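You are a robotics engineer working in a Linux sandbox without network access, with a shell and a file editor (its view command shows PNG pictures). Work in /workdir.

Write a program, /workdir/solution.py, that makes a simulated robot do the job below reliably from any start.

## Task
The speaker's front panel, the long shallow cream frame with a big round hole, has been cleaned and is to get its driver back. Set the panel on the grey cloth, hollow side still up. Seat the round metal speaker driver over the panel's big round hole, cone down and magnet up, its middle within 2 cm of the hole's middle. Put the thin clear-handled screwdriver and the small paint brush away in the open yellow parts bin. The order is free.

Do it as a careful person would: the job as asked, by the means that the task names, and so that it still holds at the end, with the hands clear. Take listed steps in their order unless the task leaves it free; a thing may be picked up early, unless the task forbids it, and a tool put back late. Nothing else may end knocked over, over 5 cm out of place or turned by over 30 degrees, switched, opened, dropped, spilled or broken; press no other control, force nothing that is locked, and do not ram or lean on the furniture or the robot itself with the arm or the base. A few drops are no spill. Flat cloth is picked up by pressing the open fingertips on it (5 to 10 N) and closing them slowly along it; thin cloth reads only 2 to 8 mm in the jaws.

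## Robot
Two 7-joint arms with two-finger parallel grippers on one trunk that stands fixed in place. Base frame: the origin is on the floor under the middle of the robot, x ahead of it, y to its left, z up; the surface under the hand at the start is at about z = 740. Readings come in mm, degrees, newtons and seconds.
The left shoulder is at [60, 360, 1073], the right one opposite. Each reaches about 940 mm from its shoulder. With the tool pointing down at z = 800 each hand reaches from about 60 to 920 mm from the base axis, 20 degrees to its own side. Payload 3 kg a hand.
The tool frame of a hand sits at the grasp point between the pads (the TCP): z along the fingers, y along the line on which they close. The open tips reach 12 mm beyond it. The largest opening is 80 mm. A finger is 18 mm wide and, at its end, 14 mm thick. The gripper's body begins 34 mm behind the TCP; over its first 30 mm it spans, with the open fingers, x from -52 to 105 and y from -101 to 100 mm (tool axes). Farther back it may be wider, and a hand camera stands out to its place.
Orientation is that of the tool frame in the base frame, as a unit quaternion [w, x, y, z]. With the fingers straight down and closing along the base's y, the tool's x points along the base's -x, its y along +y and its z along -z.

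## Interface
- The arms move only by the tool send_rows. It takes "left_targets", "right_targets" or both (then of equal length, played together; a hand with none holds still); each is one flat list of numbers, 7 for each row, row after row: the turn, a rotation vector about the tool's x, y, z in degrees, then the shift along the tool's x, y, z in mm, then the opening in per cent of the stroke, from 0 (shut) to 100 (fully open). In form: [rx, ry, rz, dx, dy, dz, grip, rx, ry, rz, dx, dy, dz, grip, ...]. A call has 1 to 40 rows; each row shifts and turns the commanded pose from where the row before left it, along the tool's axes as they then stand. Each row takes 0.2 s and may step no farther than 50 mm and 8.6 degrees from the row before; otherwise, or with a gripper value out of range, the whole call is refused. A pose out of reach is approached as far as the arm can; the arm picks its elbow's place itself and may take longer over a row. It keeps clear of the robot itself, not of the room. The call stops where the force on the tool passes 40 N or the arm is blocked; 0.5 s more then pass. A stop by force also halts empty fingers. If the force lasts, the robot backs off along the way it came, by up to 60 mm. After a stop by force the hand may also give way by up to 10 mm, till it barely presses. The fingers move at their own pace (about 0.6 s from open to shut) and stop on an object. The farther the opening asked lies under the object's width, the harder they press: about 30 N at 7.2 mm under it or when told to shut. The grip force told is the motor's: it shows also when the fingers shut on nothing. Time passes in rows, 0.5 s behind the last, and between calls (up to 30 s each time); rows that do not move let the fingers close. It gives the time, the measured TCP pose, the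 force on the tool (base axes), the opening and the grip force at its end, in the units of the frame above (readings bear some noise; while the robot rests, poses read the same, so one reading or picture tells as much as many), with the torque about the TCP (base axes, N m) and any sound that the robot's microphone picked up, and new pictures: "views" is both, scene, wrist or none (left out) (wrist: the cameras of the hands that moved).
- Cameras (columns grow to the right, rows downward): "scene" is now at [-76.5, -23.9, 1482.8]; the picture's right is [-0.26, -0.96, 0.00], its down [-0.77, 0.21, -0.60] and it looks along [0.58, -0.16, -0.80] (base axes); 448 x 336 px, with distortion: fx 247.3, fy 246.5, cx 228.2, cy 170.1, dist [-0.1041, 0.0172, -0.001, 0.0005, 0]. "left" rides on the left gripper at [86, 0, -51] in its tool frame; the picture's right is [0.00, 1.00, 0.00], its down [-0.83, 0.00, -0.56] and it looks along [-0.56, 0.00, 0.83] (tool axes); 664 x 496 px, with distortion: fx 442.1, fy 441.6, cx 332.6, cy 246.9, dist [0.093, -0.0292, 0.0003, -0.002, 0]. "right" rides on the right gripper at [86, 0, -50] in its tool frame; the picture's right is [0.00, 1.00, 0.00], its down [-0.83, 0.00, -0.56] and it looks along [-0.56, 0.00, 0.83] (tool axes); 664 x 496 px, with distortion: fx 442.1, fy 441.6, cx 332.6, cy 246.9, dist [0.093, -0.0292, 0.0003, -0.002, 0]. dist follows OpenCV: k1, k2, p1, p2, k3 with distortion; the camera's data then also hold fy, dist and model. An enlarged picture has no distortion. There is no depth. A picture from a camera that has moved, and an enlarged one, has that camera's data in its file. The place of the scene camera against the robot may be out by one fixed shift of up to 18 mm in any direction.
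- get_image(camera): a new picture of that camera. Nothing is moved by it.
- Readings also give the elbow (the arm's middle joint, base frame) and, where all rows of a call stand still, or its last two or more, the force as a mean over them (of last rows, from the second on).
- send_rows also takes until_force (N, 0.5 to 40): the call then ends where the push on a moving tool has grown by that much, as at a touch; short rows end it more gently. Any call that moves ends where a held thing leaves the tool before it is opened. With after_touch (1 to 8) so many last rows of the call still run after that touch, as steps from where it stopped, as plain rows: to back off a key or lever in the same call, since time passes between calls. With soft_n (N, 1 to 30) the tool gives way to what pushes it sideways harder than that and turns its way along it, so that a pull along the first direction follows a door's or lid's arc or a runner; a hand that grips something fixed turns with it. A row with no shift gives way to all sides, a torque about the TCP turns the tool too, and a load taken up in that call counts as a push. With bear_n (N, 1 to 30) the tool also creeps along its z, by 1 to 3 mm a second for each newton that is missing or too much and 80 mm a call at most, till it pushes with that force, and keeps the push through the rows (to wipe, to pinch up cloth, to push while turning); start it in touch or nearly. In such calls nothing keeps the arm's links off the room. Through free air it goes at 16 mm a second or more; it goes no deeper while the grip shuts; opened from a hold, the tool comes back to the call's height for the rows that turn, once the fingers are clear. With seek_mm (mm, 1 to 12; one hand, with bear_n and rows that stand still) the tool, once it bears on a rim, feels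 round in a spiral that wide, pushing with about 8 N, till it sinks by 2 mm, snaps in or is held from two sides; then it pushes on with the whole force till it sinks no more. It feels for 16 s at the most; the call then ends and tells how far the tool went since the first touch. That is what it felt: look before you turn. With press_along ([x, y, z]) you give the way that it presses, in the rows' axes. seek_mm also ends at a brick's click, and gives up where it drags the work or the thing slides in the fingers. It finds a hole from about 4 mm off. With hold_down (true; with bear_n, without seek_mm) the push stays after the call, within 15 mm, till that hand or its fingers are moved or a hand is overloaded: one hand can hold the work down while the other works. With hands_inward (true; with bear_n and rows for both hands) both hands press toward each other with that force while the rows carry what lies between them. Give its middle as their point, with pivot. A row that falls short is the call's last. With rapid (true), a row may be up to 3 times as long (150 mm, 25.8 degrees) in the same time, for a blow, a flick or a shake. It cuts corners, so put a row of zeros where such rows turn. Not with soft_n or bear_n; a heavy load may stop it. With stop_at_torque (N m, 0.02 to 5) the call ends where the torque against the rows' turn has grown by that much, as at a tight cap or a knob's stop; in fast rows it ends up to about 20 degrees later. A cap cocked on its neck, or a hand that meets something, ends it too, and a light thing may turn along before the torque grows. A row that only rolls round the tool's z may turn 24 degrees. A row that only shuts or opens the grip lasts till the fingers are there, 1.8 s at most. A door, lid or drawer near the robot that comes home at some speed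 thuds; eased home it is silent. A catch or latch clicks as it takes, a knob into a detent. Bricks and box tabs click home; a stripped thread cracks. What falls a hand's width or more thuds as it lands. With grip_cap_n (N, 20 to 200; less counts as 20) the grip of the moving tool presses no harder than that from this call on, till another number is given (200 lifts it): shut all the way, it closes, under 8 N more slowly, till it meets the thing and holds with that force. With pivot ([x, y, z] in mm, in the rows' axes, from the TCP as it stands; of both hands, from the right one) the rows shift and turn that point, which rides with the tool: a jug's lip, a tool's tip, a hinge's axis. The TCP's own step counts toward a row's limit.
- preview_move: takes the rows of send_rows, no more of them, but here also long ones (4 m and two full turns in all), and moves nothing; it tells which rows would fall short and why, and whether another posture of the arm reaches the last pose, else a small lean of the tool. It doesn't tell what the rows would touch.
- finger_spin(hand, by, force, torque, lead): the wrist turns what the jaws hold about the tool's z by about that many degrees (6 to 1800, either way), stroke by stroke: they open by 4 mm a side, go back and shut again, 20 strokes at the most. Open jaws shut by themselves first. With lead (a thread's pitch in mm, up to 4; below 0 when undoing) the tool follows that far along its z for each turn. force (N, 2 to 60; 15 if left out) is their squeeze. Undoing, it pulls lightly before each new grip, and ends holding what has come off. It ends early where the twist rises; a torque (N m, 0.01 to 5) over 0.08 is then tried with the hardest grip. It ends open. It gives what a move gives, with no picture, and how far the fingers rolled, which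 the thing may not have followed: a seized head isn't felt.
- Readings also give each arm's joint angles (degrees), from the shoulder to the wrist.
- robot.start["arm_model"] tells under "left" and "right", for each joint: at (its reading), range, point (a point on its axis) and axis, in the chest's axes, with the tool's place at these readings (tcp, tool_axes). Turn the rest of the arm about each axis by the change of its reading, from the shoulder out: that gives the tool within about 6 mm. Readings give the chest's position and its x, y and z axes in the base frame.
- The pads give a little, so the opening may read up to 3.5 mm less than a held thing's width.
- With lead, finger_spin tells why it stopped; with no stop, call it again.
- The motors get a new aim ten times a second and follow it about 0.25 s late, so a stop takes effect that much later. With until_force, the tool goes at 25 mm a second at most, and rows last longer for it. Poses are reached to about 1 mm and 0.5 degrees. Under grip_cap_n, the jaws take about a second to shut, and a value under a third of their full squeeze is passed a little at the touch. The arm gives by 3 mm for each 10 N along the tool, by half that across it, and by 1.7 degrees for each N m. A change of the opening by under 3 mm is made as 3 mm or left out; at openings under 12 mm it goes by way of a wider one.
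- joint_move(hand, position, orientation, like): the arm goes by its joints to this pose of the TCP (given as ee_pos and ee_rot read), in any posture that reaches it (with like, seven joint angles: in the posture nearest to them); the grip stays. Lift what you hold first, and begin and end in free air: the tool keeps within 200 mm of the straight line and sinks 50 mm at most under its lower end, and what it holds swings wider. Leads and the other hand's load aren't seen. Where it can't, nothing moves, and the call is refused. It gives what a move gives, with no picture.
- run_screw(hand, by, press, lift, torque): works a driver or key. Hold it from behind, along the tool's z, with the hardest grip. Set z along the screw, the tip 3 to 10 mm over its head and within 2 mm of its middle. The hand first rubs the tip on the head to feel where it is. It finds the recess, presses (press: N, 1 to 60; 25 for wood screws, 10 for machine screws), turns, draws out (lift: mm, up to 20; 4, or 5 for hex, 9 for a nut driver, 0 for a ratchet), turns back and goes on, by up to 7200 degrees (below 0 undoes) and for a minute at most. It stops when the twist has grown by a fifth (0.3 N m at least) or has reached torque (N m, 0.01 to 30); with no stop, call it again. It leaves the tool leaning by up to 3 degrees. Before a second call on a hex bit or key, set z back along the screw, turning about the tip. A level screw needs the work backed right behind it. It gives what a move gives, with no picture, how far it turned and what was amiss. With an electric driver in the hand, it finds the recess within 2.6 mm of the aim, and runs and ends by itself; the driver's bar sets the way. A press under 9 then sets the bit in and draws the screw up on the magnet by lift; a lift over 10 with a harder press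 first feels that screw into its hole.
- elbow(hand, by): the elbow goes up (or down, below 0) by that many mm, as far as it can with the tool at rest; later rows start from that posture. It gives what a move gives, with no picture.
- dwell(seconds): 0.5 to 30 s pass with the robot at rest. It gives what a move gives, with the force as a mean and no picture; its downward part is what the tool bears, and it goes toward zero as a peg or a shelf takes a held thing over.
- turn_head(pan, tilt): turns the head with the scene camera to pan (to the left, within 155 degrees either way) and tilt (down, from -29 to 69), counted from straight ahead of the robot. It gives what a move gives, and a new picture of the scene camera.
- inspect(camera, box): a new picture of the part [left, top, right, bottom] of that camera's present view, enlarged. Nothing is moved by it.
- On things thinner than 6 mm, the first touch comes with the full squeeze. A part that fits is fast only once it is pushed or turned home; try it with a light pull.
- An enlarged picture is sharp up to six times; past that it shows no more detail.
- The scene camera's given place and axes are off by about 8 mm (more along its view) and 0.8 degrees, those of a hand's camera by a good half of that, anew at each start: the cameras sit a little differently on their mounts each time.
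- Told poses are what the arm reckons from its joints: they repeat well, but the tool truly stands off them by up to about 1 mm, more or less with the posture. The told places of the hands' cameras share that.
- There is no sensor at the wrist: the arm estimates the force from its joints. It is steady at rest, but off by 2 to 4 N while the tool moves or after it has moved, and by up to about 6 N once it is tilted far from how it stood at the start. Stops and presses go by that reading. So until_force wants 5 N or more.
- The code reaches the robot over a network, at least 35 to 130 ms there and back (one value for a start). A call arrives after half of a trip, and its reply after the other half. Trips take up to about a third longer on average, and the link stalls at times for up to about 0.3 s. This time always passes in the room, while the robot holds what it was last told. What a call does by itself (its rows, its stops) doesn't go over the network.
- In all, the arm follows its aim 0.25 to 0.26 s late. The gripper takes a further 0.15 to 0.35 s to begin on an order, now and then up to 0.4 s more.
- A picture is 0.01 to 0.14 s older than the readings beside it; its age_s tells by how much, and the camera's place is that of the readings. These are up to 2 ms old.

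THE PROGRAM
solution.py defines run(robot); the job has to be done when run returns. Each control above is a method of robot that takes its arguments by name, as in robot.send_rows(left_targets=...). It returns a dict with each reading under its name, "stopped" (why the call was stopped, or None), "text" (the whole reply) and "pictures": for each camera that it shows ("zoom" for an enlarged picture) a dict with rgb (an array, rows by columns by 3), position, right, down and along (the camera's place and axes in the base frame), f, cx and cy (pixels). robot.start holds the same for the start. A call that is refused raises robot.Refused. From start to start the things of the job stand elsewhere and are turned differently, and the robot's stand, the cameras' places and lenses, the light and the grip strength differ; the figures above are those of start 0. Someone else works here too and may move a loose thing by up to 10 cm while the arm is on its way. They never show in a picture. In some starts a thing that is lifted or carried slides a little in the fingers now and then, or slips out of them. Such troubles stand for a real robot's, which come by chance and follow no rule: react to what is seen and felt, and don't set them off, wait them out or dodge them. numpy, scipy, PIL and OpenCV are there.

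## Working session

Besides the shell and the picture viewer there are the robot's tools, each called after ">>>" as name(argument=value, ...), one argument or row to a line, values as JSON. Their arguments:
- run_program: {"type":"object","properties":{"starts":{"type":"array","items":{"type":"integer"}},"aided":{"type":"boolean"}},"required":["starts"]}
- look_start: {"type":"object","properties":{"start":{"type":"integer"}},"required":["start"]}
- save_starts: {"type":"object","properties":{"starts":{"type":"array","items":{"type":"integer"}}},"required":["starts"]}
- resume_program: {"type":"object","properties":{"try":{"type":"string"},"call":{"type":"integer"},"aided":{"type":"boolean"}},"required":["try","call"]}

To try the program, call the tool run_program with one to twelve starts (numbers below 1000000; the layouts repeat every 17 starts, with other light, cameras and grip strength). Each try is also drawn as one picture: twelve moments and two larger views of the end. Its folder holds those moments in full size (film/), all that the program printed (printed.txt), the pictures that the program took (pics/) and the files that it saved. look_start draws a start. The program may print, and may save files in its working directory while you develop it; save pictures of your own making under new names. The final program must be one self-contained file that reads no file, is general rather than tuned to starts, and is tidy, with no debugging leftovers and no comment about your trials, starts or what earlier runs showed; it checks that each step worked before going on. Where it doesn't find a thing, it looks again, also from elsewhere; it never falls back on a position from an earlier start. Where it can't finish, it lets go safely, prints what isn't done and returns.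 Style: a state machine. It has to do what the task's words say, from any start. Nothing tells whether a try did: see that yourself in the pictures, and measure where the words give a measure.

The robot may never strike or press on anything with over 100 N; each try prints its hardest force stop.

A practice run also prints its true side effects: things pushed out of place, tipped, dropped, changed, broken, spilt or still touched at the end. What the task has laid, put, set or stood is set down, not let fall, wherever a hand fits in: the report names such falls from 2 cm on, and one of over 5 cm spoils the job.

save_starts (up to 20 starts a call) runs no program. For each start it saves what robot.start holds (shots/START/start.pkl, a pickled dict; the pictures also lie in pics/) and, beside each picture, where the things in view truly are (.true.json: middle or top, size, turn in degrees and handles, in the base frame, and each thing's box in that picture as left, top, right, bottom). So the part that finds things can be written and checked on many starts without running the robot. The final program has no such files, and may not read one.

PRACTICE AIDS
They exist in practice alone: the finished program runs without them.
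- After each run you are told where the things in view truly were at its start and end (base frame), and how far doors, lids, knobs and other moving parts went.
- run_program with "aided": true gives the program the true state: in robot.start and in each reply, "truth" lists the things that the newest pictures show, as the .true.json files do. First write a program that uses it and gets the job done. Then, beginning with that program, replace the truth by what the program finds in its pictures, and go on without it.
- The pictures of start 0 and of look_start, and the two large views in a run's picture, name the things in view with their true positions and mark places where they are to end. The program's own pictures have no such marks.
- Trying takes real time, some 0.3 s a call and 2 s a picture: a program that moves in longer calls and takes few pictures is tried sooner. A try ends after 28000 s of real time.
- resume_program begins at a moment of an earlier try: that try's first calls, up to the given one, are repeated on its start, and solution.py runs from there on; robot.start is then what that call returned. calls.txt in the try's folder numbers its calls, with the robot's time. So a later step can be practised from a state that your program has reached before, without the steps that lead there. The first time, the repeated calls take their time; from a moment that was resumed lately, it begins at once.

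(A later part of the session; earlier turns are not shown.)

```bash
cd /workdir && cat src/00_head.py src/10_geom.py src/30_arm.py
```

```text
"""Puts the screwdriver and the brush in the bin, the panel on the cloth and the driver in the panel.

Lengths are in mm and angles in degrees. A hand pose is (x, y, z, yaw, pitch, roll): with all
three angles at zero the fingers point down and the hand's camera is on the robot's side, and
a positive pitch raises the camera. A place on the bench is (x, y, heading). A frame is a
position with a matrix whose columns are the axes.
"""
import itertools
from collections import Counter
from enum import Enum, auto
from typing import NamedTuple

import cv2
import numpy as np
from scipy import ndimage
from scipy.optimize import least_squares
from scipy.spatial.transform import Rotation

BENCH_GUESS = 740.0
SEARCHED = np.array([(250, -560), (950, 520)])

# Views that cover the bench and show how each camera sits: spot looked at, distance, yaw, pitch.
SWEEP = {
    "right": [((720, -100), 500, 30, 5), ((420, -380), 440, 0, 34), ((450, -120), 400, 0, 20),
              ((460, -200), 380, 90, 0), ((520, -260), 400, 175, 15), ((520, -330), 400, -50, -5)],
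    "left": [((730, 300), 500, 0, 8), ((720, 60), 470, -45, 5), ((420, 130), 440, 0, 34), ((480, 60), 380, -90, 0),
             ((560, 220), 400, -175, 15), ((760, 440), 480, -150, 34), ((520, 200), 400, 60, -5)]}
PARKED = {"left": np.array([400.0, 600, 1130, 0, 0, 0]), "right": np.array([400.0, -600, 1130, 0, 0, 0])}


# ---------------------------------------------------------------- geometry

FINGERS_DOWN = np.diag([-1.0, 1.0, -1.0])


class Setback(Exception):
    """A step did not work out; the state machine decides how to go on."""


def wrap(angle, period=360.0):
    return (angle + period / 2) % period - period / 2


def unit(heading):
    return np.array([np.cos(np.radians(heading)), np.sin(np.radians(heading))])


def turn_z(heading):
    c, s = unit(heading)
    return np.array([[c, -s, 0], [s, c, 0], [0, 0, 1]])


def axes_of(pose):
    """The tool's axes in a hand pose."""
    (cp, sp), (cr, sr) = unit(pose[4]), unit(pose[5])
    lean = np.array([[cp, sp * sr, sp * cr], [0, cr, -sr], [-sp, cp * sr, cp * cr]])
    return turn_z(pose[3]) @ lean @ FINGERS_DOWN


def pose_of(position, axes):
    return np.r_[position, Rotation.from_matrix(axes @ FINGERS_DOWN).as_euler("ZYX", degrees=True)]


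def raised(pose, by):
    return pose + [0, 0, by, 0, 0, 0]


def at_height(pose, z):
    return raised(pose, z - pose[2])


def with_yaw_near(pose, yaw):
    return np.r_[pose[:3], yaw + wrap(pose[3] - yaw), pose[4:]]


def placed(points, place, z=0.0):
    """Points of a thing in the base frame, when the thing stands at a place at height z."""
    return np.asarray(points, float) @ turn_z(place[2]).T + [place[0], place[1], z]


def seen_from(points, place, z=0.0):
    """The inverse of placed."""
    return (np.asarray(points, float) - [place[0], place[1], z]) @ turn_z(place[2])


def between(start, end, step, turn):
    """Evenly spaced poses after start, up to and with end."""
    change = end - start
    count = int(max(1, np.ceil(np.linalg.norm(change[:3]) / step), np.ceil(np.abs(change[3:]).sum() / turn)))
    return [start + change * k / count for k in range(1, count + 1)]


def slab(x, y, z, gap=12):
    """A grid of points over the ranges x and y, at height z."""
    spans = [np.linspace(low, high, int(np.ceil((high - low) / gap)) + 1) for low, high in (x, y)]
    return np.stack(np.meshgrid(*spans, [z]), -1).reshape(-1, 3)


# ---------------------------------------------------------------- arms

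class Arm:
    """One arm: a model of its joints, and moves along straight lines between hand poses."""

    def __init__(self, rig, name):
        self.rig, self.name = rig, name
        start = rig.robot.start
        model = start["arm_model"][name]
        chest, origin = np.array(start["chest axes"]).T, np.array(start["chest position"])
        self.rest = np.array(model["at"])
        self.limits = np.array(model["range"])
        self.pivots = np.array(model["point"]) @ chest.T + origin
        axes = np.array(model["axis"]) @ chest.T
        self.hinges = axes / np.linalg.norm(axes, axis=1)[:, None]
        self.cross = np.cross(np.eye(3)[None], self.hinges[:, None])
        self.cross2 = self.cross @ self.cross
        self.tcp = chest @ np.array(model["tcp"]) + origin
        self.tool = chest @ np.array(model["tool_axes"]).T
        self.opening = 80.0
        self.yaw = 0.0
        told = start["pictures"][name]
        position, axes = self.frame
        self.mount = axes.T @ (told["position"] - position), axes.T @ told_axes(told)

    def reading(self, what):
        return np.array(self.rig.last[f"{self.name}_{what}"], float)

    @property
    def width(self):
        return float(self.reading("width"))

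    @property
    def has_lost_load(self):
        return self.opening == 0 and self.width < 3

    @property
    def frame(self):
        return self.reading("ee_pos"), Rotation.from_quat(np.roll(self.reading("ee_rot"), -1)).as_matrix()

    @property
    def pose(self):
        """The hand's pose, its yaw counted on through whole turns."""
        return with_yaw_near(pose_of(*self.frame), self.yaw)

    @property
    def stance(self):
        return self.pose, self.reading("joint angles")

    def chain(self, joints):
        """The tool's position and axes, and each joint's point and axis, at these joint angles."""
        angles = np.radians(joints - self.rest)[:, None, None]
        turns = np.eye(3) + np.sin(angles) * self.cross + (1 - np.cos(angles)) * self.cross2
        turn, shift, points, hinges = np.eye(3), np.zeros(3), np.empty((7, 3)), np.empty((7, 3))
        for i in range(7):
            points[i], hinges[i] = turn @ self.pivots[i] + shift, turn @ self.hinges[i]
            turn = turn @ turns[i]
            shift = points[i] - turn @ self.pivots[i]
        return turn @ self.tcp + shift, turn @ self.tool, points, hinges

    def follow(self, joints, pose):
        """The joint angles after the least change that reaches a nearby pose, or None."""
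        goal = axes_of(pose)
        for _ in range(8):
            position, axes, points, hinges = self.chain(joints)
            twist = goal @ axes.T
            twist = twist - twist.T
            error = np.r_[(pose[:3] - position) / 1000, twist[2, 1] / 2, twist[0, 2] / 2, twist[1, 0] / 2]
            if np.abs(error).max() < 1e-3:
                return joints
            jacobian = np.vstack([np.cross(hinges, position - points).T / 1000, hinges.T])
            step = jacobian.T @ np.linalg.solve(jacobian @ jacobian.T + 1e-5 * np.eye(6), error)
            joints = joints + np.degrees(step)
        return None

    def slack(self, joints):
        """Degrees left before a joint's stop or the stretched elbow."""
        return min((joints - self.limits[:, 0]).min(), (self.limits[:, 1] - joints).min(), joints[3] - 32)

    def trace(self, stance, poses):
        """Predicts a path from a stance: gives its least slack and its last stance, or None if it fails."""
        start, joints = stance
        slack, allowed = np.inf, min(3.0, self.slack(joints) - 2)
        for pose in poses:
            for point in between(start, pose, 70, 20):
                joints = self.follow(joints, point)
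                if joints is None or self.slack(joints) < allowed:
                    return None
                slack = min(slack, self.slack(joints))
            start = pose
        return slack, (start, joints)

    def send(self, rows, **options):
        self.rig.last = self.rig.robot.send_rows(
            **{f"{self.name}_targets": [float(value) for row in rows for value in row]}, **options)
        return self.rig.last["stopped"]

    def run(self, goal, step, turn, **options):
        points = [self.pose, *between(self.pose, goal, step, turn)]
        for first in range(0, len(points) - 1, 40):
            leg = points[first:first + 41]
            self.yaw = (leg[0][3] + leg[-1][3]) / 2
            stopped = self.send([[*Rotation.from_matrix(axes_of(a).T @ axes_of(b)).as_rotvec(degrees=True),
                                  *axes_of(a).T @ (b[:3] - a[:3]), self.opening / 0.8]
                                 for a, b in itertools.pairwise(leg)], **options)
            if stopped:
                return stopped
        return None

    def attempt(self, goal, step, turn, **options):
        """Goes straight to a pose, and on if a load only shifts in the jaws; gives why it stopped short, or None."""
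        for tolerance in (0.8, 2, 2, 4):
            if self.is_at(goal, tolerance, tolerance / 2) and abs(goal[3] - self.pose[3]) < 180:
                return None
            stopped = self.run(goal, step, turn, **options)
            if self.has_lost_load:
                raise Setback("it has slipped out of the fingers")
            if stopped and "held thing" not in stopped:
                return stopped
        return None if self.is_at(goal, 4, 2) else "the arm fell short"

    def move(self, goal, step=40.0, turn=7.5, **options):
        stopped = self.attempt(goal, step, turn, **options)
        if stopped:
            raise Setback(stopped)

    def feel(self, goal, step=5.0):
        """Goes slowly to a pose or up to a touch; gives whether it stopped short."""
        return bool(self.attempt(goal, step, 2.0, until_force=7))

    def is_at(self, pose, mm, degrees):
        position, axes = self.frame
        return (np.linalg.norm(position - pose[:3]) < mm
                and np.degrees(Rotation.from_matrix(axes.T @ axes_of(pose)).magnitude()) < degrees)

    def grip(self, opening):
        self.opening = opening
        self.send([[0, 0, 0, 0, 0, 0, opening / 0.8]])

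    def view(self):
        picture = self.rig.robot.get_image(camera=self.name)["pictures"][self.name]
        return View(picture, self.frame, self.width, self.mount)

    def camera_pose(self, target, distance, yaw, pitch):
        """The hand pose that has a target in the middle of the picture."""
        axes = axes_of([0, 0, 0, yaw, pitch, 0])
        position = np.array(target) - axes @ (self.mount[0] + distance * self.mount[1][:, 2])
        return np.r_[position, yaw, pitch, 0]
```

```bash
cd /workdir && cat src/40_things.py
```

```text
# ---------------------------------------------------------------- things

class Grip(NamedTuple):
    """A way to hold a thing: the hand's pose in the thing's frame, and the jaws before and after closing."""
    pose: np.ndarray
    opening: float
    width: float
    cost: float

    def hand_pose(self, place, base):
        return np.r_[placed(self.pose[:3], place, base), self.pose[3] + place[2], self.pose[4:]]

    def place_under(self, hand_pose):
        heading = hand_pose[3] - self.pose[3]
        return np.r_[placed(-self.pose[:3], [*hand_pose[:2], heading])[:2], heading]


class Landing(NamedTuple):
    """A way to put a thing down: the hand's poses up to the release, and where the thing then is.

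    The first pose overlooks the target, if one is named. With `touch`, the hand feels for the support.
    """
    poses: list
    place: np.ndarray
    cost: float
    target: "Thing" = None
    touch: bool = True


class Thing:
    """Something on the bench, with its bulk as blocks (x, y, half x, half y, height) and what is known of it."""

    def __init__(self, name, shape, blocks):
        self.name, self.shape, self.blocks = name, shape, blocks
        self.height = max(block[4] for block in blocks)
        self.place, self.base, self.located, self.guesses = None, None, False, []

    def expect(self, place):
        """Notes that the thing is about there and has to be looked for."""
        self.place, self.located, self.guesses = place, False, [place, *self.guesses]

    def check(self, scene, view):
        """Takes note of how the thing lies, from a view of its target."""
        scene.recognise(self, view)

    def covers(self, points, margin=0.0, block=0):
        x, y, half_x, half_y, _ = self.blocks[block]
        offsets = np.abs(seen_from(points, self.place)[..., :2] - [x, y])
        return (offsets < [half_x + margin, half_y + margin]).all(-1)

    def heights(self, points, bench):
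        return np.max([self.covers(points, 3, k) * (self.base - bench + block[4])
                       for k, block in enumerate(self.blocks)], 0)

    def held(self, grip, tops=False):
        """Points of the held thing's underside, or of its blocks' tops, in the tool's axes."""
        points = np.vstack([slab((x - half_x, x + half_x), (y - half_y, y + half_y), tops * height, 16)
                            for x, y, half_x, half_y, height in self.blocks])
        return (points - grip.pose[:3]) @ axes_of(grip.pose)


class Cloth(Thing):
    def __init__(self):
        super().__init__("cloth", cloth_shape(), [(0, 0, 120, 140, 3.5)])


class Bin(Thing):
    """The parts bin; its x axis points to its low front."""

    OPENING = [(x, y, 125) for x in (-110, 110) for y in (-68, 68)]
    HOLLOW = [(x, y, z) for x, z in ((-110, 120), (-110, 4), (110, 4), (110, 62)) for y in (-68, 68)]

    def __init__(self):
        super().__init__("bin", bin_shape(), [(0, 0, 117, 75, 125)])
        self.filled = 0.0

    def contents(self, view):
        """The area inside the bin that isn't yellow."""
        opening, hollow = (view.outline(placed(corners, self.place, self.base)) for corners in (self.OPENING, self.HOLLOW))
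        blueness = view.tones(1)[..., 2][opening & hollow & view.usable > 0]
        return (blueness > 0.4 * np.median(blueness)).sum() * ((view.position[2] - self.base) / view.focal[0]) ** 2

    def fills(self, view):
        """Whether a view from right above the rim shows yellow where the bin should be."""
        spots = placed(np.vstack([slab((-100, 100), (-65, 65), z) for z in (5, 55)]), self.place, self.base)[None]
        yellow = view.lookup(view.tones(2)[..., 2] < -0.4, spots).sum()
        return yellow >= 0.75 * view.lookup(view.usable, spots).sum()


class Tool(Thing):
    """A thin tool, its x axis along it. It is held near one end, with that end on the camera's side.

    It goes into the bin crosswise and slanted, so that the hand fits in lengthwise and the far end
    reaches the floor. `holds` lists (x, opening, width, cost); `entry` lists the hand's way in as
    (along the bin, across it, height, pitch).
    """

    feels_bench = True

    def __init__(self, name, shape, block, holds, entry):
        super().__init__(name, shape, [block])
        self.entry, self.stowed = entry, False
        self.grips = [self.grip(*hold, *slant) for hold in holds for slant in self.slants()]

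    @staticmethod
    def slants():
        """(yaw, pitch, roll, cost) of the hand against the tool."""
        square = [(0, pitch, roll, cost + 0.15 * abs(roll))
                  for pitch, cost in ((-6, 0), (0, 0.2), (-18, 0.4), (20, 0.5), (40, 1)) for roll in (0, -5, 5)]
        return square + [(yaw, pitch, 0, 3) for yaw in (-35, 35) for pitch in (-22, 0, 20, 40)]

    @staticmethod
    def grip(x, opening, width, cost, yaw, pitch, roll, slant_cost):
        pose = np.array([0.0, 0, 0, yaw + (180 if x > 0 else 0), pitch, roll])
        axes, opening = axes_of(pose), opening + 0.5 * abs(yaw)
        height = 1 - (fingertips(opening) @ axes[2]).min()
        pose[:3] = [x, 0, 5] + axes[:, 2] * (height - 5) / axes[2, 2]
        return Grip(pose, opening, width, cost + slant_cost)

    def target(self, scene):
        return scene.bin

    def check(self, scene, view):
        filled = scene.bin.contents(view)
        self.stowed = filled > scene.bin.filled + 350
        if self.stowed:
            scene.bin.filled = filled

    def is_done(self, scene):
        return self.stowed or (self.located and scene.bin.located and scene.bin.covers(self.place))

    def landings(self, scene, grip):
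        """Into the bin if the grip allows that; else on the cloth, to be taken anew."""
        box, cloth = scene.bin, scene.cloth
        if grip.pose[4] <= 0 and grip.pose[3] % 180 == 0:
            for side in (-1, 1):
                way_in = [(self.entry[0][0], 15, self.entry[0][2] + 15, 22),
                          *[(u, v, z, max(pitch + grip.pose[4], 20)) for u, v, z, pitch in self.entry]]
                poses = [np.r_[placed([u, side * v, z], box.place, box.base), box.place[2] - 90 * side, pitch, 0]
                         for u, v, z, pitch in way_in]
                yield Landing(poses, box.place, 0, box, touch=False)
        for yaw in range(-135, 181, 45):
            place = np.r_[cloth.place[:2], yaw - grip.pose[3]]
            yield set_down(grip, place, cloth.base + cloth.height, 6 + abs(yaw) / 180)


class Panel(Thing):
    """The front panel; its x axis points away from the end with the port tube."""

    SEAT = np.array([8.0, 0, 15])
    TUBE = -95.5, -13.7
    feels_bench = False

    def __init__(self):
        super().__init__("panel", panel_shape(), [(0, 0, 116, 61, 22), (*self.TUBE, 12, 12, 66)])
        by_tube = [Grip(np.array([*self.TUBE, 47, yaw, pitch, 0]), 56, 23.8, abs(pitch) / 40)
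                   for yaw in (-90, 90) for pitch in (0, -15, 15, 30)]
        by_ring_and_wall = [Grip(np.array([8, y, 14.5 + pitch / 12, yaw, pitch, 0]), 44, 22.6, 2 + pitch / 40)
                            for y in (-50.5, 50.5) for yaw in (0, 180) for pitch in (0, 15, 30)]
        self.grips = by_tube + by_ring_and_wall

    @property
    def seat(self):
        return placed(self.SEAT, self.place, self.base)

    def target(self, scene):
        return scene.cloth

    def is_done(self, scene):
        corners = slab((-116, 116), (-61, 61), 0, 240)
        return self.located and scene.cloth.located and scene.cloth.covers(placed(corners, self.place), 8).all()

    def landings(self, scene, grip):
        cloth = scene.cloth
        for side, skew in itertools.product((-90, 90), (0, -25, 25)):
            yield set_down(grip, cloth.place + [0, 0, side + skew], cloth.base + cloth.height, abs(skew) / 50)


class Driver(Thing):
    """The speaker driver; its axes run along the sides of its square flange."""

    feels_bench = False

    def __init__(self):
        super().__init__("driver", driver_shape(), [(0, 0, 47, 47, 22), (0, 0, 21, 21, 49)])
        self.grips = [Grip(np.array([0, 0, 41, yaw, 0, 0]), 70, 40.3, yaw % 90 / 90) for yaw in range(0, 360, 45)]

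    def target(self, scene):
        return scene.panel

    def is_done(self, scene):
        return self.located and scene.panel.located and np.linalg.norm(self.place[:2] - scene.panel.seat[:2]) < 7

    def landings(self, scene, grip):
        """On the seat, by choice with the panel's ends in view on both sides of the driver."""
        panel = scene.panel
        for turn in range(0, 360, 90):
            place = np.r_[panel.seat[:2], panel.place[2] + turn]
            yield set_down(grip, place, panel.seat[2], abs(unit(turn + grip.pose[3])[0]), panel)


def set_down(grip, place, base, cost, target=None):
    pose = grip.hand_pose(place, base)
    return Landing([raised(pose, 35), pose], place, cost, target)


class Scene:
    """The things of the job and the obstacles around them."""

    def __init__(self):
        self.cloth, self.bin, self.panel, self.driver = Cloth(), Bin(), Panel(), Driver()
        screwdriver = Tool("screwdriver", screwdriver_shape(), (0, 0, 68, 6, 10), [(30, 26, 10.3, 0)],
                           [(20, 21, 207, 30), (20, 21, 72, 28), (20, 23.5, 49, 20)])
        brush = Tool("brush", brush_shape(), (0, 0, 85, 14, 10), [(45, 42, 18.4, 0), (-43, 46, 24, 0.8)],
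                     [(4, 40, 250, 44), (4, 40, 140, 44), (4, 29, 103, 44)])
        self.work = [screwdriver, brush, self.panel, self.driver]
        self.things = [self.cloth, self.bin, *self.work]
        self.bench = BENCH_GUESS
        self.relief = Relief(self.bench)

    def support(self, thing, place):
        """The height of what a thing stands on at a place."""
        if thing is self.driver and self.panel.place is not None and self.panel.covers(place):
            return self.panel.seat[2]
        if thing in self.work and self.cloth.place is not None and self.cloth.covers(place):
            return self.bench + self.cloth.height
        return self.bench

    def survey(self, views, bench):
        """Finds the things not yet located, and maps the clutter."""
        self.bench = bench
        for thing in self.things:
            if not thing.located:
                found = [place for score, place in thing.shape.matches(views, *SEARCHED, bench)[:3]
                         if score > 0.7 * thing.shape.sure]
                if found:
                    thing.place, thing.base = found[0], self.support(thing, found[0])
                    thing.located, thing.guesses = True, found[1:]
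        self.relief = Relief(bench)
        self.relief.carve(views)
        cells = self.relief.patch.at(0)
        for thing in self.things:
            if thing.located:
                self.relief.clear(thing.covers(cells, thing.height / 5))
        if self.cloth.located:
            self.relief.clear(cells[..., 0] < self.cloth.place[0] - 80)
        self.avoid_all_but()

    def recognise(self, thing, view):
        """Looks for a thing in a view, around where it is thought to be; gives whether it is there."""
        place, base, period = thing.place, self.support(thing, thing.place), thing.shape.period
        for reach in (120, 20):
            score, place = max(thing.shape.matches([view], place[:2] - reach, place[:2] + reach, base),
                               key=lambda match: match[0] - abs(wrap(match[1][2] - thing.place[2], period)) / 1800)
            guessed, base = base, self.support(thing, place)
            if guessed == base:
                break
        if score < thing.shape.sure:
            return False
        place[2] = thing.place[2] + wrap(place[2] - thing.place[2], period)
        thing.place, thing.base, thing.located = place, base, True
        return True

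    def avoid_all_but(self, *ignored):
        self.relief.update([thing for thing in self.things if thing.base is not None and thing not in ignored])
```

```bash
cd /workdir && cat src/50_rig.py src/60_job.py
```

```text
# ---------------------------------------------------------------- getting about

class Way(NamedTuple):
    """A path: two poses that lead up and across the obstacles, the poses asked for, and the stance at the last."""
    cost: float
    over: list
    poses: list
    stance: tuple


class Rig:
    """Both arms in the scene: one works while the other is parked."""

    def __init__(self, robot, scene):
        self.robot, self.scene, self.last = robot, scene, robot.start
        self.arms = [Arm(self, name) for name in SWEEP]
        self.active = None

    def way(self, arm, poses, stance=None, load=()):
        """The best way through poses, the yaw wound as suits the wrist; None if the arm can't do it."""
        stance = stance or arm.stance
        start, body = stance[0], np.vstack([PALM, fingertips(10), fingertips(80), *load])
        short, ways = wrap(poses[0][3] - start[3]), []
        for spin in (short, short - np.copysign(360, short)):
            wound = [with_yaw_near(pose, start[3] + spin) for pose in poses]
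            height = max(self.scene.relief.safe_height(pose, body) for pose in [start, *between(start, wound[0], 25, 7)])
            over = [at_height(pose, max(pose[2], height)) for pose in (start, wound[0])]
            traced = arm.trace(stance, over + wound)
            if traced:
                slack, end = traced
                strain = 0.15 * max(0, 12 - slack) + max(0, abs(end[1][2]) - 40) / 50
                ways.append(Way(strain + abs(spin) / 360 + (over[1][2] - wound[0][2]) / 300, over, wound, end))
                if slack > 12:
                    break
        return min(ways, key=lambda way: way.cost, default=None)

    def go(self, arm, way):
        """Takes an arm along a way to the first pose asked for."""
        if way is None:
            raise Setback(f"the {arm.name} arm has no way there")
        loaded = arm.opening == 0
        arm.move(way.over[0], step=12 if loaded else 25)
        arm.move(way.over[1], step=25 if loaded else 40, turn=5 if loaded else 7.5)
        if arm.feel(way.poses[0]):
            raise Setback("something is in the way")

    def park(self, arm):
        if not arm.is_at(PARKED[arm.name], 20, 5):
            self.go(arm, self.way(arm, [PARKED[arm.name]]))

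    def use(self, arm):
        for other in self.arms:
            if other is not arm:
                self.park(other)
        self.active = arm

    def sweep(self, arm):
        """Views of the arm's side of the bench."""
        self.use(arm)
        arm.opening, views = 80.0, []
        for spot, distance, yaw, pitch in SWEEP[arm.name]:
            way = self.way(arm, [arm.camera_pose([*spot, self.scene.bench], distance, yaw, pitch)])
            if way:
                self.go(arm, way)
                views.append(arm.view())
        return views

    def look(self, thing, before):
        """A close view of where a thing is thought to be, from elsewhere than the views before."""
        relief = self.scene.relief
        spot = np.r_[thing.place[:2], thing.base + thing.height / 2]
        options = []
        for arm, yaw, pitch in itertools.product(self.arms, range(-150, 181, 30), (30, 18, 5, -10)):
            pose = arm.camera_pose(spot, 240 + thing.shape.radius + thing.height / 2, yaw, pitch)
            eye = pose[:3] + axes_of(pose) @ arm.mount[0]
            if relief.safe_height(pose, np.vstack([PALM, fingertips(80)])) < pose[2]:
                cost = (30 - pitch) / 15 + 1.5 * (arm is not self.active) + abs(wrap(yaw - arm.pose[3])) / 360
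                cost += 4 * relief.hides(spot + [0, 0, thing.height / 2], eye)
                cost += 4 * sum(np.linalg.norm(eye - view.position) < 100 for view in before)
                options.append((cost, (arm, pose)))
        _, (arm, _), way = cheapest(options, lambda arm, pose: self.way(arm, [pose]), f"view of the {thing.name}")
        self.use(arm)
        arm.opening = 80.0
        self.go(arm, way)
        return arm.view()


def cheapest(options, work_out, what):
    """From (cost, option) pairs, the one of least cost together with that of what it works out to."""
    best = None
    for cost, option in sorted(options, key=lambda pair: pair[0]):
        if best and cost > best[0] - 0.1:
            break
        result = work_out(*option)
        if result and (best is None or cost + result.cost < best[0]):
            best = cost + result.cost, option, result
    if best is None:
        raise Setback(f"there is no {what} within reach")
    return best


# ---------------------------------------------------------------- the job

class State(Enum):
    SURVEY = auto()
    CHOOSE = auto()
    LOCATE = auto()
    PLAN = auto()
    PICK = auto()
    CARRY = auto()
    PUT = auto()
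    CHECK = auto()
    RECOVER = auto()
    FINISH = auto()


class Job:
    """The state machine. Each state is a method that gives the next state or raises a Setback."""

    HOVER = 130
    MOST_SURVEYS, MOST_PLANS, MOST_CARRIES, MOST_SETBACKS = 3, 8, 4, 40

    def __init__(self, robot):
        self.robot, self.scene = robot, Scene()
        self.rig = Rig(robot, self.scene)
        self.thing = self.sought = self.grip = self.source = self.landing = None
        self.surveys = self.carries = 0
        self.plans, self.strikes, self.missing = Counter(), Counter(), set()

    @property
    def arm(self):
        return self.rig.active

    def run(self):
        state, setbacks = State.SURVEY, 0
        while state is not State.FINISH:
            try:
                state = getattr(self, state.name.lower())()
            except (Setback, self.robot.Refused) as trouble:
                print(f"{state.name.capitalize()}, {self.thing.name if self.thing else 'bench'}: {trouble}")
                setbacks += 1
                state = State.RECOVER if setbacks < self.MOST_SETBACKS else State.FINISH
        self.finish()

    def survey(self):
        """Looks over the whole bench with both hands' cameras."""
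        self.surveys += 1
        views, heights = [], []
        for arm in self.rig.arms:
            own = self.rig.sweep(arm)
            arm.mount, spots = calibrate(own, arm.mount)
            for view in own:
                view.mount_at(arm.mount)
            views += own
            heights += list(spots)
        self.scene.survey(views, np.percentile(heights, 8) if len(heights) > 200 else self.scene.bench)
        return State.CHOOSE

    def choose(self):
        """Takes up the first piece of work that isn't done and can still be tried."""
        self.scene.avoid_all_but()
        for self.thing in self.scene.work:
            needed = [self.thing.target(self.scene), self.thing]
            if self.thing.is_done(self.scene) or self.missing.intersection(needed):
                continue
            for self.sought in needed:
                if not self.sought.located:
                    return State.LOCATE
            if self.plans[self.thing] < self.MOST_PLANS:
                return State.PLAN
        return State.FINISH

    def locate(self):
        if not self.view_of(self.sought):
            if self.surveys < self.MOST_SURVEYS:
                return State.SURVEY
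            self.missing.add(self.sought)
        return State.CHOOSE

    def view_of(self, thing):
        """Looks at each place where a thing may be, from two sides; gives the view that shows it, or None."""
        while thing.guesses:
            thing.place = thing.guesses.pop(0)
            thing.base = self.scene.support(thing, thing.place)
            views = []
            while len(views) < 2:
                views.append(self.rig.look(thing, views))
                if self.scene.recognise(thing, views[-1]):
                    return views[-1]
        return None

    def plan(self):
        """Chooses the arm and the grip with which the thing can best be taken and put away."""
        thing = self.thing
        self.plans[thing] += 1
        self.scene.avoid_all_but(thing)
        options = []
        for arm, grip in itertools.product(self.rig.arms, thing.grips):
            crowding = self.scene.relief.crowding(grip.hand_pose(thing.place, thing.base),
                                                  np.vstack([PALM, fingertips(grip.opening)]))
            least = min(landing.cost for landing in thing.landings(self.scene, grip))
            options.append((grip.cost + crowding + least + self.strikes[arm, id(grip)], (arm, grip, least)))

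        def there_and_on(arm, grip, least):
            way = self.approach(arm, grip)
            best = way and self.best_landing(arm, grip, thing.landings(self.scene, grip), way.stance)
            return best and way._replace(cost=way.cost + best.cost - least)

        _, (arm, self.grip, _), _ = cheapest(options, there_and_on, f"grip on the {thing.name}")
        self.scene.avoid_all_but()
        self.rig.use(arm)
        return State.PICK

    def approach(self, arm, grip):
        grasp = grip.hand_pose(self.thing.place, self.thing.base)
        return self.rig.way(arm, [raised(grasp, self.HOVER), grasp])

    def best_landing(self, arm, grip, landings, stance):
        """The best of these landings from a stance, its poses wound and its cost in full; None if there is none."""
        relief, load = self.scene.relief, [self.thing.held(grip)]
        options = [(landing.cost + landing.touch * relief.crowding(landing.poses[-1], PALM), (landing,))
                   for landing in landings]
        try:
            cost, (landing,), way = cheapest(options, lambda it: self.rig.way(arm, it.poses, stance, load), "landing")
        except Setback:
            return None
        return landing._replace(poses=way.poses, cost=cost)

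    def pick(self):
        """Looks at the thing from right above it, goes down and closes the fingers on it."""
        thing, arm, grip = self.thing, self.arm, self.grip
        arm.opening = grip.opening
        self.rig.go(arm, self.approach(arm, grip))
        planned = thing.place
        if not self.scene.recognise(thing, arm.view()):
            raise Setback("it isn't where it was")
        if is_apart(thing.place, planned):
            return State.CHOOSE
        self.source = thing.place, thing.base
        grasp = with_yaw_near(grip.hand_pose(*self.source), arm.pose[3])
        arm.move(raised(grasp, self.HOVER))
        if arm.feel(raised(grasp, 55)):
            raise Setback("something is in the way")
        if self.scene.recognise(thing, arm.view()) and is_apart(thing.place, self.source[0]):
            return State.CHOOSE
        touched = arm.feel(raised(grasp, 8)) or arm.feel(raised(grasp, -5 * thing.feels_bench), step=2.5)
        if not arm.is_at(grasp, 6, 3):
            raise Setback("the fingers don't get down around it")
        if touched:
            arm.move(raised(arm.pose, 1))
        arm.grip(0)
        if abs(arm.width - grip.width) > 3:
            width = arm.width
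            arm.grip(grip.opening)
            raise Setback(f"the fingers closed to {width:.0f} mm instead of {grip.width:.0f}")
        self.carries = 0
        return State.CARRY

    def carry(self):
        """Carries the thing to its target and looks at that once more; if that keeps failing, carries it back."""
        thing, grip = self.thing, self.grip
        self.carries += 1
        target = thing.target(self.scene)
        hopeful = self.carries <= self.MOST_CARRIES and target.located
        self.fly_to([*thing.landings(self.scene, grip)] if hopeful else [])
        if self.landing.target:
            planned = target.place
            if not self.scene.recognise(target, self.view_past_load()):
                target.expect(planned)
                return State.CARRY
            if is_apart(target.place, planned):
                return State.CARRY
            self.fly_to([*thing.landings(self.scene, grip)])
        return State.PUT

    def fly_to(self, landings):
        """Goes to the start of the best of these landings, or else back over where the thing came from."""
        arm, grip = self.arm, self.grip
        self.scene.avoid_all_but(self.thing)
        self.landing = self.best_landing(arm, grip, [*landings, set_down(grip, *self.source, cost=20)], arm.stance)
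        self.rig.go(arm, self.landing and self.rig.way(arm, self.landing.poses, load=[self.thing.held(grip)]))

    def view_past_load(self):
        view = self.arm.view()
        view.hide(1.05 * np.vstack([self.thing.held(self.grip, tops) for tops in (False, True)]))
        return view

    def put(self):
        """Lowers the thing until it rests or is deep in the bin, lets go and draws back."""
        arm, landing = self.arm, self.landing
        *way_in, release = (with_yaw_near(pose, arm.pose[3]) for pose in landing.poses[1:])
        touched = (any(arm.feel(pose) for pose in [*way_in, raised(release, 10 * landing.touch)])
                   or (landing.touch and arm.feel(raised(release, -8), step=2.5)))
        if not arm.is_at(release, 16, 10):
            raise Setback("it doesn't get down to its place")
        if not (touched if landing.touch else landing.target.fills(self.view_past_load())):
            raise Setback("its place isn't under it")
        self.let_go(landing.place)
        return State.CHECK

    def let_go(self, place):
        self.arm.grip(self.grip.opening)
        self.thing.expect(place)
        self.arm.feel(raised(self.arm.pose, 90))

    def check(self):
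        """Looks whether the thing is at its target."""
        self.scene.avoid_all_but()
        target = self.thing.target(self.scene)
        target.expect(target.place)
        view = self.view_of(target)
        if view:
            self.thing.check(self.scene, view)
        return State.CHOOSE

    def recover(self):
        """After a setback: goes on with a thing that is still held, else draws back to start the step anew."""
        arm, thing = self.arm, self.thing
        if arm is None or self.grip is None:
            return State.CHOOSE
        if arm.has_lost_load:
            self.let_go(self.grip.place_under(arm.pose))
            return State.CHECK
        self.strikes[arm, id(self.grip)] += 0.5
        if arm.opening == 0:
            if self.carries <= self.MOST_CARRIES + 1:
                return State.CARRY
            self.lower_and_let_go()
        elif thing.located:
            thing.expect(thing.place)
        return State.CHOOSE

    def lower_and_let_go(self):
        arm = self.arm
        arm.feel(at_height(arm.pose, self.scene.bench))
        self.let_go(self.grip.place_under(arm.pose))

    def finish(self):
        """Leaves both hands empty and clear of the bench, and tells what isn't done."""
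        self.scene.avoid_all_but()
        steps = [self.lower_and_let_go] if self.arm and self.arm.opening == 0 else []
        for step in steps + [lambda arm=arm: self.rig.park(arm) for arm in self.rig.arms]:
            try:
                step()
            except (Setback, self.robot.Refused) as trouble:
                print(f"Finish: {trouble}")
        undone = [f"the {thing.name} in or on the {thing.target(self.scene).name}"
                  for thing in self.scene.work if not thing.is_done(self.scene)]
        print("Not done: " + "; ".join(undone) if undone else "All done.")


def is_apart(place, other):
    return np.linalg.norm(place[:2] - other[:2]) > 10 or abs(wrap(place[2] - other[2])) > 6


def run(robot):
    Job(robot).run()
```

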